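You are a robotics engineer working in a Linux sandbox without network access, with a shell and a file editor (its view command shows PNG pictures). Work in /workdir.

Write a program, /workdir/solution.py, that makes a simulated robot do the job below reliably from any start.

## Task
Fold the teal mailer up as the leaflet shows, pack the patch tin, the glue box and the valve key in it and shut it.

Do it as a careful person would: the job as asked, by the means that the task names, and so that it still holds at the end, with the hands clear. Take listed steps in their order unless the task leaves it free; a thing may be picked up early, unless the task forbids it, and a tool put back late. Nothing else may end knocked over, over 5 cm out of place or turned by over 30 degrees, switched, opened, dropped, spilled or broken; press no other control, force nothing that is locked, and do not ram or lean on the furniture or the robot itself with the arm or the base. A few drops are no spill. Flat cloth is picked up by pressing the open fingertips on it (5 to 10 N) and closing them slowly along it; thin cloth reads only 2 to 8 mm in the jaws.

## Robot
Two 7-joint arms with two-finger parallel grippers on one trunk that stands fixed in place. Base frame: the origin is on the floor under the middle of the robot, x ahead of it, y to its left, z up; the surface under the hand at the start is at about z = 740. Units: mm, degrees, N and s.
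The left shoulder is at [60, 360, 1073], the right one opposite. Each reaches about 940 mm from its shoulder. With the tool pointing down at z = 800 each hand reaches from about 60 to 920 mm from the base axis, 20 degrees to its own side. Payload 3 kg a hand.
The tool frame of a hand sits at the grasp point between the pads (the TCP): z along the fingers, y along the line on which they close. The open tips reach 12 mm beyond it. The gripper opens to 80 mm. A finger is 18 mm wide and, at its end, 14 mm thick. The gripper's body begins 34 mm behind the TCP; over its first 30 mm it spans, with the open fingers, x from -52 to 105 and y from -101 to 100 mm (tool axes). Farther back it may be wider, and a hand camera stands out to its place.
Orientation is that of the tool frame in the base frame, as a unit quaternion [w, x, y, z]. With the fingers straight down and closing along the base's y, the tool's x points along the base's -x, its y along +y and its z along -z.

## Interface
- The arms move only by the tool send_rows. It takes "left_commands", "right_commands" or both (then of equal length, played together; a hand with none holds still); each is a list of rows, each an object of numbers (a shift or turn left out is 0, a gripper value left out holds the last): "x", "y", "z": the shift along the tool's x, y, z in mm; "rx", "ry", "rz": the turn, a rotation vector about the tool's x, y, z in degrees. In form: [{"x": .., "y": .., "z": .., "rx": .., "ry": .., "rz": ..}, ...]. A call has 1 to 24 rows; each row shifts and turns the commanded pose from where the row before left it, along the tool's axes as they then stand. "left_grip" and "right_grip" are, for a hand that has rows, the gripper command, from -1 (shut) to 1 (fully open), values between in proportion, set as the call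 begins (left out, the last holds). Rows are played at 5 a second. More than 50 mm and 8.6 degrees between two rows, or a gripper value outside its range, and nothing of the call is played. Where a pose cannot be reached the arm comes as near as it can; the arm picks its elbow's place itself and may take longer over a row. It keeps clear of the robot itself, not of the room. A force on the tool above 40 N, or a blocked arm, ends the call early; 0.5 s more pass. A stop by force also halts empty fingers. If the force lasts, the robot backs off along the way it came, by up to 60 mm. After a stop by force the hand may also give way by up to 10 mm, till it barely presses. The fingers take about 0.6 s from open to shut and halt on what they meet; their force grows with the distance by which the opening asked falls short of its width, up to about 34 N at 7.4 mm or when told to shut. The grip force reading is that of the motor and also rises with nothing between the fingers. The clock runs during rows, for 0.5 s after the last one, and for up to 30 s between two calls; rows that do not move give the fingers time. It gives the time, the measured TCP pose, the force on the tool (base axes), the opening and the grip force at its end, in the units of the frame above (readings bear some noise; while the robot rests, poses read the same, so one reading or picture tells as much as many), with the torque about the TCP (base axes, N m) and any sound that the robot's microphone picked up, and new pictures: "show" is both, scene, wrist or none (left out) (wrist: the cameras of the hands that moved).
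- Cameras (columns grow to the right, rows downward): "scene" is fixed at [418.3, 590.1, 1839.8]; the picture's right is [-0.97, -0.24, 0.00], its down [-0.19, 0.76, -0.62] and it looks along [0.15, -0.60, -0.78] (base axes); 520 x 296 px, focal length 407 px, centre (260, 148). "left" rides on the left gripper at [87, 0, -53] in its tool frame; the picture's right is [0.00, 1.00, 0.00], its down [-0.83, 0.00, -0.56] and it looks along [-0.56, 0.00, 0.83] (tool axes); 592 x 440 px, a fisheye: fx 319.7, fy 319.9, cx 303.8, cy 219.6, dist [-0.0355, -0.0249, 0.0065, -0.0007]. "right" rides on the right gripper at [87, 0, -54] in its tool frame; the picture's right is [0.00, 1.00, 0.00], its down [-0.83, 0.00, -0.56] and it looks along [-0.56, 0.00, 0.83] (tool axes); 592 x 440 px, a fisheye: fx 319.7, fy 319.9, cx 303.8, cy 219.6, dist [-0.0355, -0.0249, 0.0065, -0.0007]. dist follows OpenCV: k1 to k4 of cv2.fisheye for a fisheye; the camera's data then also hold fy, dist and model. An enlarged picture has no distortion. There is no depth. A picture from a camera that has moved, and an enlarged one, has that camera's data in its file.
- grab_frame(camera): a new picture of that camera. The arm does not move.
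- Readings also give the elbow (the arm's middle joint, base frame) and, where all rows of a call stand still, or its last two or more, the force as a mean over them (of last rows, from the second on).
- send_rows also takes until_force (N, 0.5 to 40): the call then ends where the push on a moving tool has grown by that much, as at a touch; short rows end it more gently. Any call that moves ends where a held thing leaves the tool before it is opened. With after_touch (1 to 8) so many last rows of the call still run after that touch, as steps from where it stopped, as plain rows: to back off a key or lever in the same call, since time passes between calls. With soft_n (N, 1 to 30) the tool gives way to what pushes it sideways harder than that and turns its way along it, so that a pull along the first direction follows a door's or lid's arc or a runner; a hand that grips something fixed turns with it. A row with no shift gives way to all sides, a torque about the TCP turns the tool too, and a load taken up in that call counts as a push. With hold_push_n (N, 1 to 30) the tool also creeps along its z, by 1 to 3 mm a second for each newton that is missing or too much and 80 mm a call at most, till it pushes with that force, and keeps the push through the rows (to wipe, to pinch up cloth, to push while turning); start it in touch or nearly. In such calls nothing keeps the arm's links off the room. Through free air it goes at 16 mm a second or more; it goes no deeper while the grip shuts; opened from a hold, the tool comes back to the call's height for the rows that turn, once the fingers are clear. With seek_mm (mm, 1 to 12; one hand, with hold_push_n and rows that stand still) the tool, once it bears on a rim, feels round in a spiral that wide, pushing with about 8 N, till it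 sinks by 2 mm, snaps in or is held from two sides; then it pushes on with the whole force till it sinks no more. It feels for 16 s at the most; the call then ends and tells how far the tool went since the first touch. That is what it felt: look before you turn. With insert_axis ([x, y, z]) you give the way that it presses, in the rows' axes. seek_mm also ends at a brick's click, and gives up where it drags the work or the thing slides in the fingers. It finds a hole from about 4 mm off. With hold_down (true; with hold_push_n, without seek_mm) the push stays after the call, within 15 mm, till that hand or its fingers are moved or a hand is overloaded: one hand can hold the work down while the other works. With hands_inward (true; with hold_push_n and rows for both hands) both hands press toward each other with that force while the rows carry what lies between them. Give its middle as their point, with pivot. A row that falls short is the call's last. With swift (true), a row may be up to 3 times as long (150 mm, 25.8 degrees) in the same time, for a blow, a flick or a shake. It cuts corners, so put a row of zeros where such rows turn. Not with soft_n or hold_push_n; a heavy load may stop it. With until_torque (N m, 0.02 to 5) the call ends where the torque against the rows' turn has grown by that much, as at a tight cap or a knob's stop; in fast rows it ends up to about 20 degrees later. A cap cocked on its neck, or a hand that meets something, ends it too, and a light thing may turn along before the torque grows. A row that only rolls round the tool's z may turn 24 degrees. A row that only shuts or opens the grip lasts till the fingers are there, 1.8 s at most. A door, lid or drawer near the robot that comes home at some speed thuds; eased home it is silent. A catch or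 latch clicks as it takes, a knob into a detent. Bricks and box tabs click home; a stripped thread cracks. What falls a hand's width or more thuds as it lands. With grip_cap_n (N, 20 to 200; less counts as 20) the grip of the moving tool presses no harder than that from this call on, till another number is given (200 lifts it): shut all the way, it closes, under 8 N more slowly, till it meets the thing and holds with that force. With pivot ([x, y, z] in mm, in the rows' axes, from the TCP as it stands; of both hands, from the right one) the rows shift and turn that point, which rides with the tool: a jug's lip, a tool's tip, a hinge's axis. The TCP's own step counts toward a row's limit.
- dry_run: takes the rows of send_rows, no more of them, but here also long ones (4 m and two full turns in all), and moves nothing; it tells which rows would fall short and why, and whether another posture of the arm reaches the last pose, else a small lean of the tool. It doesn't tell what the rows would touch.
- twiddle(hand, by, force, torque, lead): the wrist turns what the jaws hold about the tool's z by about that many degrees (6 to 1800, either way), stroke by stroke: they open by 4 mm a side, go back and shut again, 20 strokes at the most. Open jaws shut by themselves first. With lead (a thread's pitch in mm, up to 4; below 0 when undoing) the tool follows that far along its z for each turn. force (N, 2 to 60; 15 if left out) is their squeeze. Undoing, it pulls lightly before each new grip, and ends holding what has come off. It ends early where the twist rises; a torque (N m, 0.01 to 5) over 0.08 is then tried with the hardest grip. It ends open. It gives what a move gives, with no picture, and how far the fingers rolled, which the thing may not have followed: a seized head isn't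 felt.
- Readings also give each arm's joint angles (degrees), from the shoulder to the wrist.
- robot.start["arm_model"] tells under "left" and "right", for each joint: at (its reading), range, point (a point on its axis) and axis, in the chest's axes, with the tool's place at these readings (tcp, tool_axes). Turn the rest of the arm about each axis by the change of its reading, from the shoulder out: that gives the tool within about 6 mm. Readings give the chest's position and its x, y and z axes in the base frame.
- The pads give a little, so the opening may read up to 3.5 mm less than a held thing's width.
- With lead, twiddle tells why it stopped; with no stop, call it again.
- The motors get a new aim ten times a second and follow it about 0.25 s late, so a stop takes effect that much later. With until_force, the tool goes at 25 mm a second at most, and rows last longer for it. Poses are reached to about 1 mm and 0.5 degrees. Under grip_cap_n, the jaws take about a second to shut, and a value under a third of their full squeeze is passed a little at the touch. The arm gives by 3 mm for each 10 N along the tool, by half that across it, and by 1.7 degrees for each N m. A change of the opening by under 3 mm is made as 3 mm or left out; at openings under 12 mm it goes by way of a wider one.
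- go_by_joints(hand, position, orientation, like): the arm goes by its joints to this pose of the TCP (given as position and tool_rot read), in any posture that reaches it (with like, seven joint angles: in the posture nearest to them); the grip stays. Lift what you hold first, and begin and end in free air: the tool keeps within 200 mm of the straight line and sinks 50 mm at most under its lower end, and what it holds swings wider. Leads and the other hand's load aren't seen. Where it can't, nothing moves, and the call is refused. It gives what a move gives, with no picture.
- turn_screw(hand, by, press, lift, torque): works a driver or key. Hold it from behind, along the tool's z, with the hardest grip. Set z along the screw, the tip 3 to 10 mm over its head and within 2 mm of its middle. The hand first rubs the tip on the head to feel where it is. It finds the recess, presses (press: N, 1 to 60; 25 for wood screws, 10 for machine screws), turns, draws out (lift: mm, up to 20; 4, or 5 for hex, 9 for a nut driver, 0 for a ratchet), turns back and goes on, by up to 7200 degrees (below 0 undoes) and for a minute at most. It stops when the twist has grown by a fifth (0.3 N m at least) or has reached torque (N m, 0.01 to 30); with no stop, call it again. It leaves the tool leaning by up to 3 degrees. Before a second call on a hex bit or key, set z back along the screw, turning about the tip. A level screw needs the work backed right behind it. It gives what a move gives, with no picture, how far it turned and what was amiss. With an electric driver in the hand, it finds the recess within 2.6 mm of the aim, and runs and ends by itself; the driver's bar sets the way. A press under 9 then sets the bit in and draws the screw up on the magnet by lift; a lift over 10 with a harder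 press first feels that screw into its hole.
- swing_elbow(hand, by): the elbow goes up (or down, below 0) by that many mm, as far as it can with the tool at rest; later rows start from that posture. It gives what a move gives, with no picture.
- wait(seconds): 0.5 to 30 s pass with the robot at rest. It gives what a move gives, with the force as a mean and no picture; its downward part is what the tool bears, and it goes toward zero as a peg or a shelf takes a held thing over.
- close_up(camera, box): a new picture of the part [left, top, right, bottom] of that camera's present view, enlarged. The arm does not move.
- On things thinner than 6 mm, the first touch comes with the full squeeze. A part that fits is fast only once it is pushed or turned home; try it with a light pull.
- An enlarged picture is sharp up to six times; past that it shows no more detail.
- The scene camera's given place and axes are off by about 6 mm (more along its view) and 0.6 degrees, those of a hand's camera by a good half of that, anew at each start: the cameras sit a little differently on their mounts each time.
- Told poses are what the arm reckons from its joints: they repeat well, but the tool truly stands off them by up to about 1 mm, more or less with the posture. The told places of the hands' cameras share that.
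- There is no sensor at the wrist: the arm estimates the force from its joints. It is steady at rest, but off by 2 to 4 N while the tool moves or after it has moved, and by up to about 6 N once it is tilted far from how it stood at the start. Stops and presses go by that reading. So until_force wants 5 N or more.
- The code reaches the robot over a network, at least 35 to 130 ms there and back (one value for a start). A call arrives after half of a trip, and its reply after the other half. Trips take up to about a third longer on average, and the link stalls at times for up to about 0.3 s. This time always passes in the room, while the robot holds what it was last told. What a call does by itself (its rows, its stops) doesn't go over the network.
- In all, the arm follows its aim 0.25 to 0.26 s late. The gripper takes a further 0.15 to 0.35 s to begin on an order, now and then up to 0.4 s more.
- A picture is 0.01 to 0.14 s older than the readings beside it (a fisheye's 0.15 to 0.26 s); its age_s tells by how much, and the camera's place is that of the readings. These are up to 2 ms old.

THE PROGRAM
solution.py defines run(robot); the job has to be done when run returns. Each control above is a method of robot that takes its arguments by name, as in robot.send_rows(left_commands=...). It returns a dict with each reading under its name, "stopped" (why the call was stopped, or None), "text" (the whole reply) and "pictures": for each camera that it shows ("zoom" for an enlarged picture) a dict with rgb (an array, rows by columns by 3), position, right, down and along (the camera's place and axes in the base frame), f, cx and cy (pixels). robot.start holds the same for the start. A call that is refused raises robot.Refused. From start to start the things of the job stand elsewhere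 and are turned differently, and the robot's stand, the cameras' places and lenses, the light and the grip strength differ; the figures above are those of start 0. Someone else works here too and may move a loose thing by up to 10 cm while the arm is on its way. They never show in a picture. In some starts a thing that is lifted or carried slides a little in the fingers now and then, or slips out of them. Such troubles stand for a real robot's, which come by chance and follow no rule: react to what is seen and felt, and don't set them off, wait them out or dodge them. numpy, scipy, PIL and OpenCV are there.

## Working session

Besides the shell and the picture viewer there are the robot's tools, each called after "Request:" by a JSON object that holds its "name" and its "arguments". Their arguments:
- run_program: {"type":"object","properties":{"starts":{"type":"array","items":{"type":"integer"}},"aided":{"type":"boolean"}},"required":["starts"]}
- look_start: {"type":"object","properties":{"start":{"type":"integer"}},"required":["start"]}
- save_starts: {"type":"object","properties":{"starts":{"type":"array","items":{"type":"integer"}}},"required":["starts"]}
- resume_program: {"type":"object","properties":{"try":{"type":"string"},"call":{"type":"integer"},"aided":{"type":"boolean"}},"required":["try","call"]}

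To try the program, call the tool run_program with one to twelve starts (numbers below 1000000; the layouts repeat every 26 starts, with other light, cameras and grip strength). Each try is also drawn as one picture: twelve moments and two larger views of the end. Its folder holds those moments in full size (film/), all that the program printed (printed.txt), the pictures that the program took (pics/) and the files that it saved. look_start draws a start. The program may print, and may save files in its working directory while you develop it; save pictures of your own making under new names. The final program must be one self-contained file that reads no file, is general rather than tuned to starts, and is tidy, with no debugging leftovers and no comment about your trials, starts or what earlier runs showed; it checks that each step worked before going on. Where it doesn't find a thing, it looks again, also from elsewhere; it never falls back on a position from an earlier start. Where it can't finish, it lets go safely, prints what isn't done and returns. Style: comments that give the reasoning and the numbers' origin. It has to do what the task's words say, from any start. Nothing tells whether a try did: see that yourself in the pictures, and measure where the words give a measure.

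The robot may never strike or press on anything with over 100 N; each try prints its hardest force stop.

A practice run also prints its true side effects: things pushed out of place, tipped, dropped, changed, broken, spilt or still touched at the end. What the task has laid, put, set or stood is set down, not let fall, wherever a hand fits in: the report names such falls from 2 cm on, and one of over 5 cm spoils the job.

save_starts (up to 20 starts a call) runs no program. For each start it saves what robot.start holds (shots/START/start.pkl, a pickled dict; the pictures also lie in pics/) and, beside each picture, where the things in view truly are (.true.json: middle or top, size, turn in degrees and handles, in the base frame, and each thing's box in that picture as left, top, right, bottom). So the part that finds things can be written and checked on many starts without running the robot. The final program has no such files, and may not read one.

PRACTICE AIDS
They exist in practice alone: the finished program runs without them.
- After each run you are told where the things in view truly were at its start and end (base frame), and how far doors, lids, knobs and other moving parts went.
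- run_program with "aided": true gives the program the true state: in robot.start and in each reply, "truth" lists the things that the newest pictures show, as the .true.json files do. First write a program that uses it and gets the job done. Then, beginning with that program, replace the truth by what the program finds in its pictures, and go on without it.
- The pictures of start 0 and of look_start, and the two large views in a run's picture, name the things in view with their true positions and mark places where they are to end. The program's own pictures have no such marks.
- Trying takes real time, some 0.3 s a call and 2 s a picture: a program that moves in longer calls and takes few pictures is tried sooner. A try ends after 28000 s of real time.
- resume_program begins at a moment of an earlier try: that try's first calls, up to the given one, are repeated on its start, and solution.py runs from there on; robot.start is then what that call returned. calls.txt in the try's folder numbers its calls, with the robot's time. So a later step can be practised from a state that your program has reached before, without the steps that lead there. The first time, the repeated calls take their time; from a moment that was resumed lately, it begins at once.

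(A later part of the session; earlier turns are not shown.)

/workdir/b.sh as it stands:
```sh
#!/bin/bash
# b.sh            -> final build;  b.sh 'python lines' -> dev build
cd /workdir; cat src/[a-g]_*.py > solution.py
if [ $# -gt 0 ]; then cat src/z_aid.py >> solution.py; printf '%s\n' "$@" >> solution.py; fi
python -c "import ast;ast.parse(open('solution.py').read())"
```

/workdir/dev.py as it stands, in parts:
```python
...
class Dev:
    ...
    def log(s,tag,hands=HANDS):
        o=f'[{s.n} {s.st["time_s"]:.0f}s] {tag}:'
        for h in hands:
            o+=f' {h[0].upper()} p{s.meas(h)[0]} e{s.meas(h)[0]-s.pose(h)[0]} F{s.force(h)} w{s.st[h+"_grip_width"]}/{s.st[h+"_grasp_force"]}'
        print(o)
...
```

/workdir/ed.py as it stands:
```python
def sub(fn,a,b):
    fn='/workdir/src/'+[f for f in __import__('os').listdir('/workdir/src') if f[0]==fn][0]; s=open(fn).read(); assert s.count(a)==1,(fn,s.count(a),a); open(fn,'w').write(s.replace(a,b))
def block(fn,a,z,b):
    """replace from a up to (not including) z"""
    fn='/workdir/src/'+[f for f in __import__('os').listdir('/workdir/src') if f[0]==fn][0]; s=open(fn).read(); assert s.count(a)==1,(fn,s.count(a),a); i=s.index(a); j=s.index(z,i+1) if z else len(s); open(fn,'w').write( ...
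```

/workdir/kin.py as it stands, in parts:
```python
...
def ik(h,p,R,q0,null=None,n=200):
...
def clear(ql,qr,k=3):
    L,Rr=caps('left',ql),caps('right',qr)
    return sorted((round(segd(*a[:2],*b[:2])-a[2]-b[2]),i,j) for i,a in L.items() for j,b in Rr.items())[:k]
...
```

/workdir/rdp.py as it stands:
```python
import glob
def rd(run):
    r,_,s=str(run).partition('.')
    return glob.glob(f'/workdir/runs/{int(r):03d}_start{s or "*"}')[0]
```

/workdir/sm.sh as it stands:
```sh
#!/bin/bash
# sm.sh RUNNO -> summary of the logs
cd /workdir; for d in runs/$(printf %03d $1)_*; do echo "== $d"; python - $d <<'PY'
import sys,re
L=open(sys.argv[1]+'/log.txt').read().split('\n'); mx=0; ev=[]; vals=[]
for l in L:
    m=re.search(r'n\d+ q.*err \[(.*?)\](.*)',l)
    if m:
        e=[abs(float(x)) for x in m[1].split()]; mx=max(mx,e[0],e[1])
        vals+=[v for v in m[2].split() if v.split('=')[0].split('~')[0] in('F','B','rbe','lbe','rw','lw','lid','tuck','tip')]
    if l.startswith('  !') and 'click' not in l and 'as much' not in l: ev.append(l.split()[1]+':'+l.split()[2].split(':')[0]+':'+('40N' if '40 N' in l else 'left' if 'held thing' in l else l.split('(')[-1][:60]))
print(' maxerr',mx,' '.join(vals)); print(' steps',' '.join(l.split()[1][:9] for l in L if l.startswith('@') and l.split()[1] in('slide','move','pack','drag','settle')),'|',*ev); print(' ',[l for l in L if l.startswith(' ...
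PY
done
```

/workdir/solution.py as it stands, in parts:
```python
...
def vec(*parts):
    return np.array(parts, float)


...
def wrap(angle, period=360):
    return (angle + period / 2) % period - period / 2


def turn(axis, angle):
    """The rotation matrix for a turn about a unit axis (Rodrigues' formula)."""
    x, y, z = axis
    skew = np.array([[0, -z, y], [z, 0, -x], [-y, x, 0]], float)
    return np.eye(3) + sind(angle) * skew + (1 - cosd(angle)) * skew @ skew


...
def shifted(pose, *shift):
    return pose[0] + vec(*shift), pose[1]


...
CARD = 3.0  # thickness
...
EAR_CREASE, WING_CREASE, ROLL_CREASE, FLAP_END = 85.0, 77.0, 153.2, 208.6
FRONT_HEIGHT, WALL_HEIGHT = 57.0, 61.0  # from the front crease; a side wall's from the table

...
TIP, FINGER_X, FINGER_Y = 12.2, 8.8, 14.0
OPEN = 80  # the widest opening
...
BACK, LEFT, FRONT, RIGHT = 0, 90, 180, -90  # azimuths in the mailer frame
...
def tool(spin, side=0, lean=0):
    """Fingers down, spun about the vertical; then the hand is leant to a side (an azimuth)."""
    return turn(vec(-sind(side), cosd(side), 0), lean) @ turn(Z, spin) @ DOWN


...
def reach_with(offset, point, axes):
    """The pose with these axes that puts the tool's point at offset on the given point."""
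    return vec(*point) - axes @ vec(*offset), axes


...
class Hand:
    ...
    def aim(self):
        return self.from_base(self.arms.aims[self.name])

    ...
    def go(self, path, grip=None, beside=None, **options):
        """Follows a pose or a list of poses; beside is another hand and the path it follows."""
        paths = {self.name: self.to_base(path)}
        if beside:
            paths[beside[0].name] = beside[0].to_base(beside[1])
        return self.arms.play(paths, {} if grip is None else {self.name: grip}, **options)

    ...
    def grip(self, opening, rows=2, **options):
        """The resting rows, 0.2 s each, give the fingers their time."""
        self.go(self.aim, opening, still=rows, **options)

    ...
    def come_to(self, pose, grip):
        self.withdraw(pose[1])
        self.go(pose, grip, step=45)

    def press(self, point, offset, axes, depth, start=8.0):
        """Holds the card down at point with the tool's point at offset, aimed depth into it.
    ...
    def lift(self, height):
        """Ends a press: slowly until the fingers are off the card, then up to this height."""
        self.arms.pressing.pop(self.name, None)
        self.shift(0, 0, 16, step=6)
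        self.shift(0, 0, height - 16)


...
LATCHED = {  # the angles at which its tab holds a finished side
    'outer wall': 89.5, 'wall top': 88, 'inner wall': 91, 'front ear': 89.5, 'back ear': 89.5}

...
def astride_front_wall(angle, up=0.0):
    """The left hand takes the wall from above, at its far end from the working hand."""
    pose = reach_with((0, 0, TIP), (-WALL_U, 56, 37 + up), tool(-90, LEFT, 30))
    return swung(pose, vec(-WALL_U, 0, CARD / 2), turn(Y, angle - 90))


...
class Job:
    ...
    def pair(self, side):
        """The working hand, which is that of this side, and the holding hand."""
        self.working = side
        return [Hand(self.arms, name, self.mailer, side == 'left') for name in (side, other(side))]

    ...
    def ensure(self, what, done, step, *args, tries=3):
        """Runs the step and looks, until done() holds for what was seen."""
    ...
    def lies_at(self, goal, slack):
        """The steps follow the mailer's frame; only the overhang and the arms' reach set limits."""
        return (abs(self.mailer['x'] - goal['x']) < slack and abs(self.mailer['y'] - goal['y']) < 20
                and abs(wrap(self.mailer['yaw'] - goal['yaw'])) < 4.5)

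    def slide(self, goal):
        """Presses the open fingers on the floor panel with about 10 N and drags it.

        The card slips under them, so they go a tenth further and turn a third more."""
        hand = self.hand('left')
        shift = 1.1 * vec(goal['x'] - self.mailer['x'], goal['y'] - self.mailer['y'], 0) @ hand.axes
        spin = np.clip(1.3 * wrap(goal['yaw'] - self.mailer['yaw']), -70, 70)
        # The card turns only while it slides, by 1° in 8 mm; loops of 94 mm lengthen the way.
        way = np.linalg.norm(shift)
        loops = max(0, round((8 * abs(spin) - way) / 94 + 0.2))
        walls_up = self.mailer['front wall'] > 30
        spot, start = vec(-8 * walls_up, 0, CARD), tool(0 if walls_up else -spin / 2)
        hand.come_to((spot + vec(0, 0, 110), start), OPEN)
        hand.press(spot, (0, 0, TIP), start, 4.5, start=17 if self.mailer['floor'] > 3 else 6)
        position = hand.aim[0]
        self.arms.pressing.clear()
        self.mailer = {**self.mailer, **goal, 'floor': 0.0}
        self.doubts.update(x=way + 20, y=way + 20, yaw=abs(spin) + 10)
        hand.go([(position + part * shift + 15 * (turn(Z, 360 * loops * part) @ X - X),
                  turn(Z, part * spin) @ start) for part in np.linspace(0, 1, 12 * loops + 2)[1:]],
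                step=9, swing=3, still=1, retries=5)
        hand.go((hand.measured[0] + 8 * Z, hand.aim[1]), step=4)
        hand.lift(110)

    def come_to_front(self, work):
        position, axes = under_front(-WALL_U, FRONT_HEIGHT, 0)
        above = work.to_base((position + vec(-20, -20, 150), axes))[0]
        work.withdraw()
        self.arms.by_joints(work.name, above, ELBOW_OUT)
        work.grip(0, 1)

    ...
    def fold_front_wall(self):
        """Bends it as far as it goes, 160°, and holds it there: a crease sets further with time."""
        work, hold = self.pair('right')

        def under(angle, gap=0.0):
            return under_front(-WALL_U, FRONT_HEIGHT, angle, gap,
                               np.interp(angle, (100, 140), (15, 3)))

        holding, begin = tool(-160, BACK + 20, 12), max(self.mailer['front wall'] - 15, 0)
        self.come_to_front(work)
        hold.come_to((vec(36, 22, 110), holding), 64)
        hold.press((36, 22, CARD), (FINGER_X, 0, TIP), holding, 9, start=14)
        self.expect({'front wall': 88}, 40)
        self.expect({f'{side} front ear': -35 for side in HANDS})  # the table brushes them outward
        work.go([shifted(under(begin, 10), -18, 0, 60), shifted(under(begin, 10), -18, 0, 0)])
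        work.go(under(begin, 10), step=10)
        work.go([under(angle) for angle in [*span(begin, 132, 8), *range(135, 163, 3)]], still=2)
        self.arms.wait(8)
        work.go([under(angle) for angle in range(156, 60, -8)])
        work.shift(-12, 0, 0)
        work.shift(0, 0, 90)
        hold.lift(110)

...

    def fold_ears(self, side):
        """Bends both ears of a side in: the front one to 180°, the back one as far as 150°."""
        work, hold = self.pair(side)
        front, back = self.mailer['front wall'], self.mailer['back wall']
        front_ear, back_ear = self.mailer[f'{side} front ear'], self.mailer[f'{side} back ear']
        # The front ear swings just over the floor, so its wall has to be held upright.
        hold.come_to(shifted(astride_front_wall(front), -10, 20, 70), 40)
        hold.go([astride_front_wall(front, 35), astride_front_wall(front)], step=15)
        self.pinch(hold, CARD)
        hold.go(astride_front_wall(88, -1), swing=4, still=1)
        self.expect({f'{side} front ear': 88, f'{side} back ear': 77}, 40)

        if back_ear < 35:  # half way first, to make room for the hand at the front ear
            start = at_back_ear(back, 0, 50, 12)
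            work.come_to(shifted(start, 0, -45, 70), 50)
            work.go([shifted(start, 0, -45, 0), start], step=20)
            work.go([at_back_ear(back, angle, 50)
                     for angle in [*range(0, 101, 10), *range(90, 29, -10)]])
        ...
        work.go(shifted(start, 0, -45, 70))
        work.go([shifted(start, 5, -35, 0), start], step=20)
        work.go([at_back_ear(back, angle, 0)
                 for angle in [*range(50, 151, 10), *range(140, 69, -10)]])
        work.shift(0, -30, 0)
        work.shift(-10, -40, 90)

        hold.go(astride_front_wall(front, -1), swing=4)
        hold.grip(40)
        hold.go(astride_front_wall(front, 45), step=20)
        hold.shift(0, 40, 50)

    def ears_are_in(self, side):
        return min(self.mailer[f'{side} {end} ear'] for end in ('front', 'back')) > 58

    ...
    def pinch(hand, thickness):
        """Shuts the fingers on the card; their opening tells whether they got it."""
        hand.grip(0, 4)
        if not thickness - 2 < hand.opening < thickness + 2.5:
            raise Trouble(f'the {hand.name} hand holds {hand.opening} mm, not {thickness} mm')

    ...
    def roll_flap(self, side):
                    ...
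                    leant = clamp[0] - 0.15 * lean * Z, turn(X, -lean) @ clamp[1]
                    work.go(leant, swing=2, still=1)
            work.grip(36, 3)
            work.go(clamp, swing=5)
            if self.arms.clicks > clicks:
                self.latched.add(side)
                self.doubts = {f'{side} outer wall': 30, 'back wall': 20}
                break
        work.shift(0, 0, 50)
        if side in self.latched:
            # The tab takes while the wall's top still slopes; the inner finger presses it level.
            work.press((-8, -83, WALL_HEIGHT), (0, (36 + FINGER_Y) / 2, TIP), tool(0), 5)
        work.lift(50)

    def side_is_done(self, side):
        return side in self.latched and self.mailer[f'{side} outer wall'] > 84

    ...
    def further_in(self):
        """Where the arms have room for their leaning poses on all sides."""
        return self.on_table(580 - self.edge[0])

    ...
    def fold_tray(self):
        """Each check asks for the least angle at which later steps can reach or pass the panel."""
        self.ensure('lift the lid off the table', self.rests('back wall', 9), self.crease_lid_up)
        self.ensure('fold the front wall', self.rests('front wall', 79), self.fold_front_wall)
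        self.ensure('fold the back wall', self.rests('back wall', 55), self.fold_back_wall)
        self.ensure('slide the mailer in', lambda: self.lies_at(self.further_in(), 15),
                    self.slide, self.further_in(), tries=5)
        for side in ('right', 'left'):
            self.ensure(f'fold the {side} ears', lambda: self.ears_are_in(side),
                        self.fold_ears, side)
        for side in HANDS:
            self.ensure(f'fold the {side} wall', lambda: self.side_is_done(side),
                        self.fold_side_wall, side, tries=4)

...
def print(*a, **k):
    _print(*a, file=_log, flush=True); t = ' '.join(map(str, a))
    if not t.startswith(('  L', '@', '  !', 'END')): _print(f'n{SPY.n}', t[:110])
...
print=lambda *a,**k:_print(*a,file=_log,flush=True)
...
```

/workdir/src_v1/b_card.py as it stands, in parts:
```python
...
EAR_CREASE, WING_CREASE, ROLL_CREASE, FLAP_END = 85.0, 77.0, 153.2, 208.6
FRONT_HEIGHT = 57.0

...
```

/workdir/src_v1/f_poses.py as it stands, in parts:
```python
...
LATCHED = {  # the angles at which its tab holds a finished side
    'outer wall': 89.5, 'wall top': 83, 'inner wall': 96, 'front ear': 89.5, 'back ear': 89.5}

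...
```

```bash
cd /workdir && for n in 078 079 080; do for d in runs/${n}_*; do echo == $d; grep -h "strokes" $d/log.txt $d/printed.txt 2>/dev/null | sort -u | cut -c1-200; done; done; cat src/z_aid.py; cat kin.py | head -60
```

```text
== runs/078_start40
back10 F0 12.6 F+ 13.0 F- 11.0 strokes 16 stops ['+40', '+40', '+40'] [481, 18, 10]
back10 y F0 9.0 F+ 12.0 F- 11.0 strokes 16 stops [] [476, 40, 19]
back20 F0 14.2 F+ 12.0 F- 11.0 strokes 16 stops ['+40'] [481, 16, 18]
back5 F0 10.7 F+ 13.0 F- 10.0 strokes 5 stops ['+40', '+40', '+40', '+40'] [529, 15, 30]
light F0 5.7 F+ 10.0 F- 8.0 strokes 12 stops ['-40', '+40', '+40', '-40'] [449, 6, 26]
slow F0 8.8 F+ 12.0 F- 10.0 strokes 6 stops ['-40', '-40', '+40', '-40'] [447, 10, 27]
== runs/079_start40
fast16 F0 9.8 F+ 12.0 F- 9.0 strokes 3 stops ['+40', '+40', '+40', '+40', '+40', '+40'] [525, 25, 7]
fast25 F0 10.9 F+ 12.0 F- 11.0 strokes 4 stops ['+64', '+40', '+40', '-40'] [480, 26, 9]
shut F0 10.2 F+ 9.0 F- 11.0 strokes 3 stops ['+40', '+40', '+40', '+40'] [525, 22, 8]
spin180 F0 7.0 F+ 13.0 F- 12.0 strokes 7 stops ['+40', '-40', '+40', '+40', '+40'] [549, 21, 8]
spin90 F0 9.2 F+ 11.0 F- 11.0 strokes 15 stops ['+40', '+40', '+40', '+40', '+40', '+40', '+40'] [420, 14, 5]
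spin90 slow F0 13.7 F+ 12.0 F- 11.0 strokes 8 stops ['+40'] [365, 17, 7]
y slow F0 12.3 F+ 13.0 F- 11.0 strokes 4 stops ['+40', '+40', '+40', '-40'] [437, 25, 7]
== runs/080_start40
back35 F0 12.5 F+ 14.0 F- 11.0 strokes 16 stops [] [495, 17, -17]
front30 fing F0 1.6 F+ 4.0 F- 4.0 strokes 12 stops [] [521, 5, -12]
hold4 F0 6.0 F+ 5.0 F- 4.0 strokes 12 stops [] [516, 0, -9]
left30 F0 9.4 F+ 10.0 F- 10.0 strokes 16 stops [] [459, -3, -18]
left30 slow F0 7.7 F+ 6.0 F- 7.0 strokes 6 stops [] [452, 11, -24]
left30 y F0 7.7 F+ 9.0 F- 9.0 strokes 12 stops [] [452, 26, -18]


# ===== dev only
import pickle, traceback, copy, time
np.set_printoptions(precision=1, suppress=True, linewidth=200)
SH = {'floor': 'tip', 'front wall': 'F', 'back wall': 'B', 'lid': 'lid', 'tuck': 'tuck'}
SH.update({f'{s} {n}': s[0] + k for s in HANDS for n, k in (('front ear', 'fe'), ('back ear', 'be'), ('wing', 'w'), ('outer wall', 'o'), ('wall top', 't'), ('inner wall', 'i'))})
TN = {n: 'teal mailer ' + {'tuck': 'tuck flap'}.get(n, n.replace(' wing', ' lid wing')) for n in PANELS}
CALLS = []
_print, _log = print, open('log.txt', 'w')
def print(*a, **k):
    _print(*a, file=_log, flush=True); t = ' '.join(map(str, a))
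    if not t.startswith(('  L', '@', '  !', 'END')): _print(f'n{SPY.n}', t[:110])
class Spy:
    def __init__(s, r): s.r = r; s.start = r.start; s.Refused = r.Refused; s.n = 0; s.T = {}; s.last = r.start
    def __getattr__(s, k):
        def f(**kw):
            s.n += 1; o = getattr(s.r, k)(**kw); s.last = o
            if k == 'grab_frame': s.T.update({t['name']: t for t in o.get('truth', [])})
            odd = ' | '.join(l for l in o['text'].split('\n') if l and not l.startswith(('time_s', 'left_', 'right_', 'chest', 'left joints allow', 'right joints allow', 'truth', 'stops so far')))
            fr = [x for x in traceback.extract_stack() if x.name not in ('f', 'play', 'go', 'shift', 'grip', 'by_joints', 'wrapped', 'wait')]
            CALLS.append(dict(n=s.n, k=k, at=[(x.name, x.lineno) for x in fr[-3:]], odd=odd, kw=kw, **{a: b for a, b in o.items() if a.startswith(('left_', 'right_', 'time_s'))}))
            if odd and k != 'grab_frame':
                odd = odd.replace('; the commanded pose is now the measured one', '').replace(' (the readings are from after the stop)', '').replace('the force on the tool ', '').replace(', approached as far as the arm can', '')
                print(f'  ! {s.n} {fr[-1].name}:{fr[-1].lineno} {odd[:170]}')
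            return o
        return f
def true_state(T, prior):
    m = T.get('teal mailer')
    if not m: return None
    A = {n: T[TN[n]]['now'] for n in PANELS if TN[n] in T}; A['floor'] = float(m['tilt']) if m['tilt'] > 1.5 and A.get('back wall', 0) < 25 else 0.
    full = {**prior, **A}; P = placements(full); a = [P['floor'][0] @ vec(0, 0, 1.5) + P['floor'][1]]; b = [m['centre']]
    for n in ('front wall', 'back wall', 'left outer wall', 'right outer wall'):
        if TN[n] in T: a.append(P[n][0] @ vec(*PANELS[n][1], 1.5) + P[n][1]); b.append(T[TN[n]]['pivot'])
    a = np.array(a)[:, :2]; b = np.array(b)[:, :2]; da = a - a.mean(0); db = b - b.mean(0); y0 = m['yaw'] + 90
    yaw = np.degrees(np.arctan2((da[:, 0] * db[:, 1] - da[:, 1] * db[:, 0]).sum() + 8000 * sind(y0), (da * db).sum() + 8000 * cosd(y0)))
    c = b.mean(0) - turn(Z, yaw)[:2, :2] @ a.mean(0)
    return {'x': c[0], 'y': c[1], 'yaw': yaw, **A}
USE_TRUTH = False
STOP_AFTER = None
LOOKS = []
_fit, _pics, _cal, _view = Job.fit, Job.pictures_of_mailer, Job.calibrate, Job.view
def raw(views): return [(v.camera, {k: x for k, x in v.picture.items() if k != 'rgb'}, cv2.imencode('.png', v.picture['rgb'])[1], v.mount.copy()) for v in views]
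def dump(): pickle.dump(LOOKS, open('looks.pkl', 'wb')); pickle.dump((CALLS, STATES), open('calls.pkl', 'wb'))
def report(job, tr, tag, shown):
    m = job.mailer
    if tr is None:
        print(f"  L{len(LOOKS) - 1} n{job.robot.n} {tag} ({m['x']:.0f},{m['y']:.0f},{m['yaw']:.0f})", ' '.join(f'{SH[n]}={m[n]:.0f}' for n in shown if n in SH)); return
    print(f"  L{len(LOOKS) - 1} n{job.robot.n} {tag} ({tr['x']:.0f},{tr['y']:.0f},{tr['yaw']:.0f}) err", vec(*[m[k] - tr[k] for k in BASE]), ' '.join(f'{SH[n]}={tr[n]:.0f}({m[n] - tr[n]:+.0f})' for n in PANELS if n in tr and (n in shown or abs(m[n] - tr[n]) > 5)), *[f'{SH[n]}~{m[n]:.0f}' for n in shown if n in SH and n not in tr])
def pics(job, names): job.robot.T = {}; return _pics(job, names)
def fit(job, views):
    prior = dict(job.mailer); found = _fit(job, views); tr = true_state(job.robot.T, prior)
    LOOKS.append(dict(kind='look', views=raw(views), prior=prior, doubts=dict(job.doubts), truth=tr, T=dict(job.robot.T), est=dict(job.mailer), n=job.robot.n, places=dict(job.places), edge=job.edge, latched=set(job.latched))); dump()
    report(job, tr, f'q{found:.2f}', job.doubts)
    if USE_TRUTH and tr: job.mailer = {**job.mailer, **tr}
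    return found
def cal(job, views):
    _cal(job, views); tr = true_state(job.robot.T, job.mailer)
    LOOKS.append(dict(kind='cal', views=raw(views), truth=tr, T=dict(job.robot.T), est=dict(job.mailer), edge=job.edge)); dump()
    report(job, tr, f'edge {job.edge[0]},{job.edge[1]} {job.mounts["left"]} {job.mounts["right"]}', ())
Job.fit, Job.pictures_of_mailer, Job.calibrate = fit, pics, cal
_find = Thing.find
def find(s, views, *a, **k):
    o = _find(s, views, *a, **k); t = SPY.T.get(s.name)
    LOOKS.append(dict(kind='thing', name=s.name, views=raw(views) if len(views) <= 2 else None, truth=t, est=o, args=(a, k)))
    print(f'  L{len(LOOKS) - 1} {s.name}', None if o is None else vec(*o), '' if not (t and o) else f"err {vec(o[0] - t['centre'][0], o[1] - t['centre'][1], wrap(o[2] - t['yaw'], 180) * (s.length > s.width))}"); return o
Thing.find = find
_refine = Thing.refine
def refine(s, views, place, lift):
    o = _refine(s, views, place, lift); t = SPY.T.get(s.name)
    if lift > 20:
        LOOKS.append(dict(kind='held', name=s.name, views=raw(views), truth=t, est=o, args=(place, lift)))
        print(f'  L{len(LOOKS) - 1} held {s.name} slid', np.subtract(o, place), t and (vec(*t['centre']) - (*place[:2], TABLE + 8 + lift), t['tilt']))
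    return o
Thing.refine = refine
def announce(name):
    f = getattr(Job, name)
    def wrapped(job, *a, **k):
        print(f"@ {name} {' '.join(x if isinstance(x, str) else x.name for x in a if isinstance(x, (str, Thing)))} n{job.robot.n} {job.arms.reply['time_s']:.0f}s")
        o = f(job, *a, **k)
        if name == STOP_AFTER: job.look(); raise SystemExit
        return o
    setattr(Job, name, wrapped)
for n in 'slide crease_lid_up fold_front_wall fold_back_wall fold_ears fold_side_wall roll_flap fold_tuck fold_wing shut_lid take move pack drag settle'.split(): announce(n)
STATES, RESUME, STEP = {}, None, [0]
KEEP = ('mailer', 'mounts', 'woods', 'edge', 'places', 'share', 'doubts', 'last_seen', 'latched')
def counted(name):
    f = getattr(Job, name)
    def wrapped(job, *a, **k):
        STEP[0] += 1
        if RESUME and STEP[0] < RESUME['step']: return
        if RESUME and STEP[0] == RESUME['step']: job.__dict__.update(copy.deepcopy(RESUME['job'])); job.arms.aims = dict(RESUME['aims']); job.pictures = [View(c, {**p, 'rgb': np.zeros((440, 592, 3), np.uint8)}, m, job.woods[c]) for c, p, m in RESUME['cams']]
        STATES[job.robot.n] = copy.deepcopy(dict(step=STEP[0], n=job.robot.n, job={k: getattr(job, k) for k in KEEP if hasattr(job, k)}, aims=job.arms.aims, am=job.arms.models, cams=[(v.camera, {k: x for k, x in v.picture.items() if k != 'rgb'}, v.mount) for v in job.pictures]))
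        return f(job, *a, **k)
    setattr(Job, name, wrapped)
counted('ensure')
def resume_from(blob):
    global RESUME
    RESUME = pickle.loads(__import__('base64').b64decode(blob))
    def survey(job): job.__dict__.update(copy.deepcopy(RESUME['job']))
    Job.survey, Job.clear_the_way = survey, lambda *a: STEP.__setitem__(0, 3)
    look = Job.look
    Job.look = lambda job, *a, **k: look(job, *a, **k) if STEP[0] >= RESUME['step'] else None
_run = run
def run(robot):
    global SPY
    SPY = Spy(robot)
    if RESUME: SPY.n = RESUME['n']; SPY.start = {**robot.start, 'arm_model': RESUME['am']}
    try: (main if 'main' in globals() else _run)(SPY)
    except SystemExit: pass
    except Exception: [print(l) for l in traceback.format_exc().split('\n')[-8:]]
    dump()
    print('END', {n: (t['centre'], t['yaw'], t['tilt']) for n, t in SPY.T.items() if n in ('patch tin', 'glue box', 'valve key')})
import numpy as np, pickle
from scipy.spatial.transform import Rotation as Rot
from dev import *
_s=pickle.load(open('/workdir/shots/7/start.pkl','rb')); AM=_s['arm_model']; CH=V(0,0,1073)
def rod(a,t):
    K=np.array([[0,-a[2],a[1]],[a[2],0,-a[0]],[-a[1],a[0],0]]); return np.eye(3)+np.sin(t)*K+(1-np.cos(t))*K@K
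def fk(h,q):
    m=AM[h]; R=np.eye(3); t=np.zeros(3); P=[];A=[]
    for i in range(7):
        p=V(*m['point'][i]); a=V(*m['axis'][i]); a/=np.linalg.norm(a)
        P.append(R@p+t+CH); A.append(R@a)
        r=rod(a,np.radians(q[i]-m['at'][i])); t=t+R@(p-r@p); R=R@r
    return R@V(*m['tcp'])+t+CH, R@np.array(m['tool_axes']).T, np.array(P), np.array(A)
def ik(h,p,R,q0,null=None,n=200):
    q=np.array(q0,float); lim=np.array(AM[h]['range'])
    for it in range(n):
        pc,Rc,P,A=fk(h,q)
        e=np.r_[(p-pc)/300,Rot.from_matrix(R@Rc.T).as_rotvec()]
        J=np.r_[np.cross(A,pc-P).T/300,A.T]
        Ji=J.T@np.linalg.inv(J@J.T+1e-4*np.eye(6))
        dq=Ji@e
        if null is not None and it<n-20:
            dq+=(np.eye(7)-Ji@J)@np.radians(null-q)*.3
        dq*=min(1,.3/max(1e-9,abs(dq).max()))
        q=np.clip(q+np.degrees(dq),lim[:,0]+2,lim[:,1]-2)
        if np.linalg.norm(e)<1e-4 and abs(dq).max()<1e-3: break
    return q,np.linalg.norm(e)
def caps(h,q):
    p,R,P,A=fk(h,q); E,W=P[3],P[4]; f=A[4]*np.sign(A[4]@(W-E))
    z=R[:,2]; j7=p-z*((p-W)@z)
    return {'upper':(P[0],P[2],60),'elbow':(E-A[3]*60,E+A[3]*60,60),'fore':(W-f*384,W-f*200,60),'fore2':(W-f*200,W,55),
     'w6':(W-A[5]*60,W+A[5]*60,55),'l7':(j7-z*50,p-z*100,45),
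     'hand':(p-z*62-R[:,1]*75,p-z*62+R[:,1]*75,30),'cam':(p-z*55+R[:,0]*40,p-z*55+R[:,0]*87,22)}
def segd(a,b,c,d):
    t=np.linspace(0,1,25)[:,None]; X=a+(b-a)*t; u=d-c
    s=np.clip((X-c)@u/(u@u),0,1)[:,None]; return np.linalg.norm(X-c-s*u,axis=1).min()
def clear(ql,qr,k=3):
    L,Rr=caps('left',ql),caps('right',qr)
    return sorted((round(segd(*a[:2],*b[:2])-a[2]-b[2]),i,j) for i,a in L.items() for j,b in Rr.items())[:k]
QL=V(20,0,0,125,0,55,20); QR=V(20,0,0,125,0,55,20)
if __name__=='__main__':
    import json
    for s in json.load(open('runs/019_start16/stops.json')):
        ql,qr=s['left_joint angles'],s['right_joint angles']
        print(fk('left',ql)[0]-s['left_position'],fk('right',qr)[0]-s['right_position'],clear(ql,qr,4),s['left_ft_force'])
    o=V(579.7,-29.1,740)
    def t(pl,RL,pr,RR):
        ql,el=ik('left',o+pl,RL,QL,QL); qr,er=ik('right',o+pr,RR,QR,QR); print(ql,qr,round(el,3),round(er,3),clear(ql,qr))
    t(V(30,-20,60),Rx(-10)@Ry(8)@Rz(-180)@D,V(-130,-30,60),D)
    t(V(5,45,15),Rx(-20)@Rz(-90)@D,V(-15,-35,15),Ry(-3)@Rz(90)@D)
    t(V(130,-10,15),Rx(-25)@Ry(10)@Rz(-180)@D,V(-15,-35,15),Ry(-3)@Rz(90)@D)
    t(V(0,60,15),Rx(-15)@D,V(0,-150,15),D)
```

```bash
cd /workdir && ls runs | tail -40 | tr '\n' ' '; python t34.py; cat ed.py; cat cl.py; sed -n 1,60p runs/077_start40/log.txt | cut -c1-220
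```

```text
068_start0 068_start10 068_start11 068_start12 068_start13 068_start3 068_start6 068_start9 069_start6 070_start6 071_start6 072_start6 073_start14 073_start16 073_start17 073_start18 073_start19 073_start20 073_start21 073_start22 073_start23 073_start24 073_start25 074_start16 075_start26 075_start28 075_start30 075_start32 075_start35 075_start37 075_start39 075_start42 075_start45 075_start49 076_start45 077_start40 077_start48 078_start40 079_start40 080_start40 [((False, 0), 58), ((False, 45), 92), ((False, 90), 252), ((False, 135), 354), ((False, 180), 199), ((False, 225), 145), ((False, 270), 51), ((False, 315), 52), ((True, 0), 386), ((True, 45), 12), ((True, 90), 12), ((True, 135), 8), ((True, 180), 11), ((True, 225), 14), ((True, 270), 12), ((True, 315), 26)]
walls up False [(96, 2, ''), (69, 15, ''), (7, 13, ''), (59, 17, ''), (22, 12, ''), (66, 8, ''), (-9, 11, ''), (19, 12, ''), (-9, 11, '')]
walls up True [(-11, 13, ''), (-12, 4, 'R'), (-5, 3, ''), (-88, 8, ''), (-6, 10, ''), (-5, 6, 'R'), (-7, 9, ''), (-10, 4, ''), (-11, 5, 'R'), (-10, 10, 'R'), (-13, 2, ''), (-12, 3, 'R'), (-12, 4, 'R'), (-12, 4, 'R'), (-12, 4, 'R'), (-13, 12, 'R'), (-15, 6, ''), (-3, 3, ''), (-12, 3, ''), (-14, 5, ''), (-14, 5, 'R'), (-14, 8, 'R'), (-3, 10, ''), (-15, 7, ''), (-9, 3, 'R'), (-15, 13, 'R'), (-15, 10, 'R'), (-15, 7, 'R'), (-10, 4, ''), (-10, 14, 'R')]
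def sub(fn,a,b):
    fn='/workdir/src/'+[f for f in __import__('os').listdir('/workdir/src') if f[0]==fn][0]; s=open(fn).read(); assert s.count(a)==1,(fn,s.count(a),a); open(fn,'w').write(s.replace(a,b))
def block(fn,a,z,b):
    """replace from a up to (not including) z"""
    fn='/workdir/src/'+[f for f in __import__('os').listdir('/workdir/src') if f[0]==fn][0]; s=open(fn).read(); assert s.count(a)==1,(fn,s.count(a),a); i=s.index(a); j=s.index(z,i+1) if z else len(s); open(fn,'w').write(s[:i]+b+s[j:])
from rdp import rd
import sys,glob,pickle,numpy as np
np.set_printoptions(precision=0,suppress=True,linewidth=220)
def calls(run): return pickle.load(open(rd(run)+'/calls.pkl','rb'))[0]
if __name__=='__main__':
    a,b=int(sys.argv[2]),int(sys.argv[3]); what=sys.argv[4] if len(sys.argv)>4 else 'q'
    for c in calls(sys.argv[1]):
        if a<=c['n']<=b and 'left_position' in c and c['k']!='grab_frame':
            hs=[h for h in ('left','right') if f'{h}_commands' in c['kw'] or c['kw'].get('hand')==h or 'b' in what]
            o=f"{c['n']} {c['at'][-1][0]}:{c['at'][-1][1]} {'J' if c['k']=='go_by_joints' else ''}"
            for h in hs:
                o+=' '+h[0].upper()
                if 'q' in what: o+=str(np.array(c[h+'_joint angles']))
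                if 'p' in what: o+=str(np.array(c[h+'_position']))
                if 'f' in what: o+=' F'+str(np.array(c[h+'_ft_force']))+f" w{c[h+'_grip_width']}"
            print(o,c['odd'][:60])
  L0 n31 edge 354,0.0 [-0.7 -3.  -4.2 -0.  -0.3  0.2] [ 2.8 -2.1  0.3 -0.2  0.1  0. ] (580,-56,-26) err [ 0.1  0.5 -0.1] 
  L1 glue box [ 438.3 -359.4  326. ] err [ 0.3  0.6 -1. ]
  L2 valve key [ 658.1 -338.2   36. ] err [-2.9 -0.2  2. ]
  L3 patch tin [461. 148.   0.] err [0. 0. 0.]
@ move glue box n31 58s
@ take glue box n31 58s
  L4 glue box [ 436.9 -359.2  326.5] err [-1.1  0.8 -0.5]
  L5 glue box [ 421.  -450.1  326.5] err [ 0.   0.9 -0.5]
  L6 n53 q0.97 (580,-56,-26) err [-0.2  0.2 -0.1] 
@ move valve key n53 98s
@ take valve key n53 98s
  L7 valve key [ 660.8 -336.9   34. ] err [-0.2  1.1  0. ]
  L8 valve key [ 678.5 -409.5   34. ] err [-1.5  0.5  0. ]
  L9 n73 q0.97 (580,-56,-26) err [-0.  -0.  -0.1] 
@ move patch tin n73 129s
@ take patch tin n73 129s
  L10 patch tin [461. 147.   0.] err [ 0. -1.  0.]
While trying to set the patch tin aside: the fingers closed to 0.0 mm
  L11 n88 q0.97 (580,-56,-26) err [-0.   0.2 -0.1] 
  L12 patch tin [512. 140.   0.] err [1. 0. 0.]
@ move patch tin n99 163s
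@ take patch tin n99 163s
  L13 patch tin [512. 139.   0.] err [ 1. -1.  0.]
  ! 107 move:1740 stopped in row 4 (left hand): the held thing left the tool
While trying to set the patch tin aside: stopped in row 4 (left hand): the held thing left the tool; the commanded pose is now the measured one
  L14 n118 q0.97 (580,-56,-26) err [-0.   0.  -0.1] 
  L15 patch tin [500. 151.   0.] err [0. 0. 0.]
@ move patch tin n129 202s
@ take patch tin n129 202s
  L16 patch tin [499.5 150.    0. ] err [-0.5 -1.   0. ]
  L17 patch tin [409. 345.   0.] err [0. 0. 0.]
  L18 n151 q0.97 (580,-56,-26) err [-0.3  0.2 -0. ] 
  L19 n157 q0.97 (580,-56,-26) err [-0.1  0.2 -0.1] 
@ slide  n157 243s
  L20 n174 q0.97 (463,24,-12) err [-0.6  0.3 -0.1] 
@ slide  n174 277s
  L21 n189 q0.98 (433,36,-5) err [-0.3  0.   0.2] 
@ slide  n189 307s
  ! 194 slide:1314 stopped in row 11 (left hand): passed its limit at 40 N
  L22 n205 q0.98 (430,39,-2) err [-0.3  0.3 -0. ] 
@ crease_lid_up  n205 338s
  L23 n227 q0.98 (431,39,-2) err [-0.2  0.4  0.2] tip=13(-0) B~13
@ fold_front_wall  n227 389s
  L24 n251 q0.98 (434,38,-1) err [-0.2 -0.   0.2] F=91(-1) lfe=-28(+1) rfe=-27(+2)
@ fold_back_wall  n251 449s
  L25 n280 q0.93 (433,39,0) err [-0.3  0.3 -0.1] tip=0(+1) lid=1(+1) B~68
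@ slide  n280 517s
  ! 285 slide:1314 stopped in row 7 (left hand): passed its limit at 40 N
  ! 286 slide:1314 stopped in row 3 (left hand): passed its limit at 103 N
  ! 287 slide:1314 stopped in row 13 (left hand): passed its limit at 40 N
  ! 288 slide:1314 stopped in row 10 (left hand): passed its limit at 40 N
  ! 289 slide:1314 stopped in row 7 (left hand): passed its limit at 40 N
  L26 n301 q0.92 (549,28,21) err [-0.1  0.3 -0.2] 
@ slide  n301 558s
  L27 n318 q0.95 (584,11,8) err [ 0.2  0.5 -0.1] 
@ slide  n318 592s
  L28 n333 q0.96 (583,4,4) err [-0.2  0.6 -0. ] 
@ fold_ears right n333 622s
  L29 n369 q0.92 (582,5,4) err [-0.   0.1 -0.3] rfe=90(+1) rbe=75(+1)
@ fold_ears left n369 692s
```

```bash
cd /workdir && cat > /tmp/e.py <<'EOF'
import sys; sys.path.insert(0,'/workdir')
from ed import *
sub('b',"FRONT_HEIGHT, WALL_HEIGHT = 57.0, 61.0  # from the front crease; a side wall's from the table","FRONT_HEIGHT = 57.0")
sub('f',"'wall top': 88, 'inner wall': 91","'wall top': 83, 'inner wall': 96")
block('g',"        work.shift(0, 0, 50)\n        if side in self.latched:","\n    def side_is_done","        work.shift(0, 0, 90)\n")
block('g',"    def slide(self, goal):","    def come_to_front",'''    def slide(self, goal):
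        """Presses the open fingers on the flat blank's floor panel with about 10 N and drags it.

        The card slips under them, so they go a tenth further and turn a third more."""
        hand = self.hand('left')
        shift = 1.1 * vec(goal['x'] - self.mailer['x'], goal['y'] - self.mailer['y'], 0) @ hand.axes
        spin = np.clip(1.3 * wrap(goal['yaw'] - self.mailer['yaw']), -70, 70)
        # The card turns only while it slides, by 1° in 8 mm; loops of 94 mm lengthen the way.
        way = np.linalg.norm(shift)
        loops = max(0, round((8 * abs(spin) - way) / 94 + 0.2))
        # Flat fingertips snag on the card and jolt the arm; leant by 35°, they ride on their edges.
        spot, edge, start = CARD * Z, (-FINGER_X, 0, TIP), turn(Z, -spin / 2) @ tool(0, BACK, 35)
        hand.come_to((spot + 110 * Z, start), OPEN)
        hand.press(spot, edge, start, 3.5, start=6)
        self.arms.pressing.clear()
        self.mailer = {**self.mailer, **goal}
        self.doubts.update(x=way + 20, y=way + 20, yaw=abs(spin) + 10)
        hand.go([reach_with(edge, spot - 3.5 * Z + part * shift
                            + 15 * (turn(Z, 360 * loops * part) @ X - X),
                            turn(Z, part * spin) @ start)
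                 for part in np.linspace(0, 1, 12 * loops + 2)[1:]],
                step=9, swing=3, still=1, retries=0)
        hand.lift(110)

''')
block('g',"        hold.come_to(shifted(astride_front_wall(front), -10, 20, 70), 40)","        hold.go(astride_front_wall(88, -1), swing=4, still=1)","        self.hold_front_wall(hold)\n")
block('g',"        hold.grip(40)\n        hold.go(astride_front_wall(front, 45), step=20)","\n    def ears_are_in","        self.leave_front_wall(hold)\n")
sub('g',"    def fold_ears(self, side):",'''    def hold_front_wall(self, hold):
        front = self.mailer['front wall']
        hold.come_to(shifted(astride_front_wall(front), -10, 20, 70), 40)
        hold.go([astride_front_wall(front, 35), astride_front_wall(front)], step=15)
        self.pinch(hold, CARD)

    def leave_front_wall(self, hold):
        hold.grip(40)
        hold.go(astride_front_wall(self.mailer['front wall'], 45), step=20)
        hold.shift(0, 40, 50)

    def push_in(self, goal):
        """Moves the half-folded mailer over the table by its front wall."""
        self.hold_front_wall(self.pair('right')[1])
        self.mailer = {**self.mailer, **goal}
        _, hold = self.pair('right')
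        hold.go(astride_front_wall(self.mailer['front wall']), step=12, swing=3, still=1)
        self.leave_front_wall(hold)

    def fold_ears(self, side):''')
sub('g',"""        self.ensure('slide the mailer in', lambda: self.lies_at(self.further_in(), 15),
                    self.slide, self.further_in(), tries=5)""","""        self.ensure('push the mailer in', lambda: self.lies_at(self.further_in(), 15),
                    self.push_in, self.further_in())""")
sub('z',"'slide crease_lid_up","'slide push_in crease_lid_up")
EOF
python /tmp/e.py && sed -i "s/in('slide','move'/in('slide','push_in','move'/" sm.sh && cat > /tmp/k.py <<'EOF'
import sys,glob,re; sys.path.insert(0,'/workdir')
exec(open('/workdir/solution.py').read().split('# ===== dev only')[0])
print((tool(0,BACK,35)@X), tool(0,BACK,35)@Z)
seen={}
for d in sorted(glob.glob('/workdir/runs/0[67]*_*')):
    try: l=open(d+'/log.txt').readline()
    except: continue
    m=re.search(r'edge ([\d.]+),(\S+) .*\((-?\d+),(-?\d+),(-?\d+)\)',l)
    if m: seen[int(d.split('start')[1])%26]=m.groups()
for k in sorted(seen): print(k,seen[k],end='; ')
import kin
print(kin.AM['left']['range'])
for x,y in ((420,40),(520,0),(600,-100),(680,-120),(680,100)):
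    o=[]
    for s in (-50,0,50):
        p,R=reach_with((-FINGER_X,0,TIP),(x,y,743),turn(Z,s)@tool(0,BACK,35))
        q,e=kin.ik('left',p,R,[0,10,0,115,0,75,0]); o.append((q.round().astype(int).tolist(),round(e,3)))
    print(x,y,o)
EOF
./b.sh "STOP_AFTER='crease_lid_up'" && python /tmp/k.py
```

```text
[-0.81915204  0.          0.57357644] [-0.57357644  0.         -0.81915204]
0 ('402', '0.5', '546', '-165', '-22'); 2 ('402', '0.5', '571', '-33', '27'); 3 ('350', '0.5', '523', '-224', '9'); 5 ('446', '0.0', '574', '-62', '2'); 6 ('454', '0.5', '551', '-71', '-13'); 8 ('448', '0.5', '614', '-112', '-23'); 9 ('404', '0.0', '602', '-142', '17'); 10 ('396', '-0.5', '589', '-3', '19'); 11 ('396', '0.0', '548', '-33', '19'); 12 ('402', '-0.5', '558', '-57', '-32'); 13 ('450', '0.0', '596', '-60', '-17'); 14 ('354', '0.0', '580', '-56', '-26'); 16 ('498', '0.0', '617', '-70', '14'); 17 ('448', '0.0', '613', '-23', '16'); 18 ('400', '-0.5', '512', '-63', '25'); 19 ('346', '0.0', '465', '-114', '-34'); 20 ('500', '0.0', '611', '-97', '-13'); 21 ('402', '0.0', '579', '-91', '27'); 22 ('400', '0.0', '562', '71', '-2'); 23 ('454', '0.0', '556', '-111', '21'); 24 ('346', '-0.5', '496', '-48', '-25'); 25 ('400', '0.0', '577', '-69', '7'); [[-164.0, 164.0], [-99.0, 99.0], [-164.0, 164.0], [6.0, 174.0], [-164.0, 164.0], [-33.0, 179.0], [-209.0, 119.0]]
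420 40 [([26, 40, 17, 111, -16, 67, 4], np.float64(0.0)), ([20, 38, 16, 117, 12, 57, 26], np.float64(0.0)), ([15, 32, 19, 131, 49, 34, 37], np.float64(0.0))]
520 0 [([28, 54, 15, 83, -17, 80, -1], np.float64(0.0)), ([21, 51, 14, 90, 8, 70, 28], np.float64(0.0)), ([17, 42, 15, 110, 38, 43, 48], np.float64(0.0))]
600 -100 [([43, 80, -5, 31, 0, 103, -9], np.float64(0.149)), ([29, 84, 20, 28, 0, 98, 36], np.float64(0.068)), ([24, 59, 13, 78, 30, 53, 61], np.float64(0.0))]
680 -120 [([41, 86, -5, 20, 0, 108, -12], np.float64(0.387)), ([29, 87, 17, 20, 0, 103, 35], np.float64(0.319)), ([25, 95, 34, 12, 0, 82, 75], np.float64(0.013))]
680 100 [([23, 75, 8, 43, -20, 96, -18], np.float64(0.0)), ([16, 77, 8, 38, 4, 98, 20], np.float64(0.0)), ([10, 57, 7, 79, 29, 64, 47], np.float64(0.0))]
```

```bash
cd /workdir && cat > /tmp/k.py <<'EOF'
import sys,glob,re; sys.path.insert(0,'/workdir')
exec(open('/workdir/solution.py').read().split('# ===== dev only')[0])
print((tool(-90,LEFT,35)@X).round(2), (tool(-90,LEFT,35)@Z).round(2))
import kin
for side in (90,75):
  for x,y in ((410,50),(520,0),(520,-224),(600,-140),(680,-120),(560,100)):
    o=[]
    for s in (-35,0,35):
        p,R=reach_with((-FINGER_X,0,TIP),(x,y,743),turn(Z,s)@tool(side-180,side,35))
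        q,e=kin.ik('left',p,R,[0,10,0,135,-60,55,-60],np.array([0,10,0,135,-60,55,-60.])); o.append((q.round().astype(int).tolist(),float(round(e,3))))
    print(side,x,y,o)
EOF
python /tmp/k.py
```

```text
[-0.    0.82 -0.57] [-0.   -0.57 -0.82]
90 410 50 [([-36, 60, 53, 136, -38, 24, -82], 0.0), ([-16, 47, 32, 145, -48, -16, -36], 0.0), ([16, 41, 18, 154, -6, -31, -23], 0.296)]
90 520 0 [([-24, 65, 52, 113, -25, 35, -90], 0.0), ([-21, 59, 44, 125, -39, 2, -47], 0.0), ([15, 45, 17, 133, -12, -28, -19], 0.0)]
90 520 -224 [([10, 76, 49, 78, -19, 40, -82], 0.0), ([13, 67, 39, 94, -29, 8, -38], 0.0), ([48, 56, 3, 101, -3, -11, -3], 0.0)]
90 600 -140 [([3, 76, 48, 74, -16, 48, -91], 0.0), ([-1, 69, 44, 94, -27, 15, -50], 0.0), ([28, 56, 13, 102, -12, -10, -10], 0.0)]
90 680 -120 [([14, 87, 44, 37, -11, 68, -99], 0.0), ([0, 75, 45, 77, -20, 26, -61], 0.0), ([18, 63, 20, 88, -19, 0, -14], 0.0)]
90 560 100 [([-33, 63, 51, 112, -22, 41, -101], 0.0), ([-38, 61, 49, 126, -36, 11, -61], 0.0), ([-5, 46, 21, 135, -26, -25, -22], 0.0)]
75 410 50 [([-33, 60, 55, 130, -32, 35, -97], 0.0), ([-33, 56, 46, 141, -48, 4, -56], 0.0), ([3, 43, 23, 151, -21, -31, -33], 0.092)]
75 520 0 [([-19, 64, 51, 105, -21, 47, -104], 0.0), ([-26, 64, 51, 121, -34, 17, -67], 0.0), ([0, 48, 26, 130, -31, -18, -25], 0.0)]
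75 520 -224 [([15, 78, 47, 65, -16, 56, -97], 0.0), ([8, 72, 46, 89, -26, 22, -58], 0.0), ([30, 58, 19, 99, -19, -6, -14], 0.0)]
75 600 -140 [([10, 79, 45, 58, -14, 64, -105], 0.0), ([-2, 73, 48, 87, -22, 29, -70], 0.0), ([12, 61, 29, 99, -25, -2, -23], 0.0)]
75 680 -120 [([23, 93, 36, 18, -5, 85, -113], 0.111), ([2, 78, 46, 67, -15, 41, -79], 0.0), ([6, 69, 35, 85, -24, 9, -34], 0.0)]
75 560 100 [([-27, 62, 48, 105, -19, 52, -114], 0.0), ([-39, 63, 52, 121, -29, 25, -80], 0.0), ([-24, 52, 35, 131, -41, -11, -33], 0.0)]
```

```bash
cd /workdir && cat > /tmp/k.py <<'EOF'
import sys,glob,re; sys.path.insert(0,'/workdir')
exec(open('/workdir/solution.py').read().split('# ===== dev only')[0])
import kin
for side in (45,):
  for x,y in ((410,50),(520,0),(520,-224),(600,-140),(680,-120),(560,100)):
    o=[]
    for s in (-45,0,45):
        p,R=reach_with((-FINGER_X,0,TIP),(x,y,743),turn(Z,s)@tool(side,side,35))
        q,e=kin.ik('left',p,R,[0,10,0,135,0,55,60],np.array([0,10,0,135,0,55,60.])); o.append((q.round().astype(int).tolist(),float(round(e,3))))
    print(side,x,y,o)
EOF
python /tmp/k.py
```

```text
45 410 50 [([10, 38, 25, 120, 5, 54, 30], 0.0), ([-1, 35, 33, 134, 32, 30, 44], 0.0), ([26, 27, 13, 137, 105, 22, 25], 0.0)]
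45 520 0 [([16, 52, 20, 90, 2, 70, 32], 0.0), ([7, 45, 25, 109, 23, 42, 53], 0.0), ([-8, 49, 44, 125, 32, 2, 78], 0.0)]
45 520 -224 [([35, 77, 24, 43, 0, 87, 46], 0.105), ([29, 65, 23, 71, 18, 50, 73], 0.0), ([32, 57, 24, 92, 33, 11, 100], 0.0)]
45 600 -140 [([30, 80, 18, 35, 2, 94, 38], 0.133), ([22, 66, 21, 67, 17, 58, 67], 0.0), ([21, 57, 24, 92, 33, 17, 91], 0.0)]
45 680 -120 [([27, 80, 16, 32, 1, 97, 35], 0.32), ([21, 83, 26, 35, 7, 75, 70], 0.055), ([21, 64, 20, 75, 28, 29, 94], 0.0)]
45 560 100 [([8, 50, 17, 93, 0, 71, 24], 0.0), ([0, 44, 21, 109, 22, 48, 45], 0.0), ([-12, 42, 36, 125, 47, 14, 59], 0.0)]
```

```bash
cd /workdir && cat > /tmp/e.py <<'EOF'
import sys; sys.path.insert(0,'/workdir')
from ed import *
block('g',"    def slide(self, goal):","    def come_to_front",'''    def slide(self, goal):
        """Presses the open fingers on the flat blank's floor panel with about 10 N and drags it.

        The card slips under them, so they go a tenth further and turn a third more."""
        hand = self.hand('left', {**self.mailer, 'yaw': 0.0})
        shift = 1.1 * vec(goal['x'] - self.mailer['x'], goal['y'] - self.mailer['y'], 0)
        spin = np.clip(1.3 * wrap(goal['yaw'] - self.mailer['yaw']), -70, 70)
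        # The card turns only while it slides, by 1° in 8 mm; loops of 94 mm lengthen the way.
        way = np.linalg.norm(shift)
        loops = max(0, round((8 * abs(spin) - way) / 94 + 0.2))
        parts = np.linspace(0, 1, 12 * loops + 2)[1:]
        # Flat fingertips snag on the card and jolt the arm; leant by 35°, they ride on their edges.
        # A lean towards 70°, across the arm's way from its shoulder, costs no reach.
        edge, start = (-FINGER_X, 0, TIP), turn(Z, -spin / 2) @ tool(70, 70, 35)
        hand.come_to((110 * Z, start), OPEN)
        hand.press(CARD * Z, edge, start, 3.5, start=6)
        spot = hand.aim[0] + start @ edge
        self.mailer = {**self.mailer, **goal}
        self.doubts.update(x=way + 20, y=way + 20, yaw=abs(spin) + 10)
        hand.go([reach_with(edge, spot + part * shift + 15 * (turn(Z, 360 * loops * part) @ X - X),
                            turn(Z, part * spin) @ start) for part in parts],
                step=9, swing=3, still=1, retries=0)
        hand.lift(110)

''')
EOF
python /tmp/e.py && ./b.sh "STOP_AFTER='crease_lid_up'" && awk 'length>100' solution.py | head -3 | cut -c1-60
```

```text
SH.update({f'{s} {n}': s[0] + k for s in HANDS for n, k in (
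TN = {n: 'teal mailer ' + {'tuck': 'tuck flap'}.get(n, n.rep
    def __init__(s, r): s.r = r; s.start = r.start; s.Refuse
```

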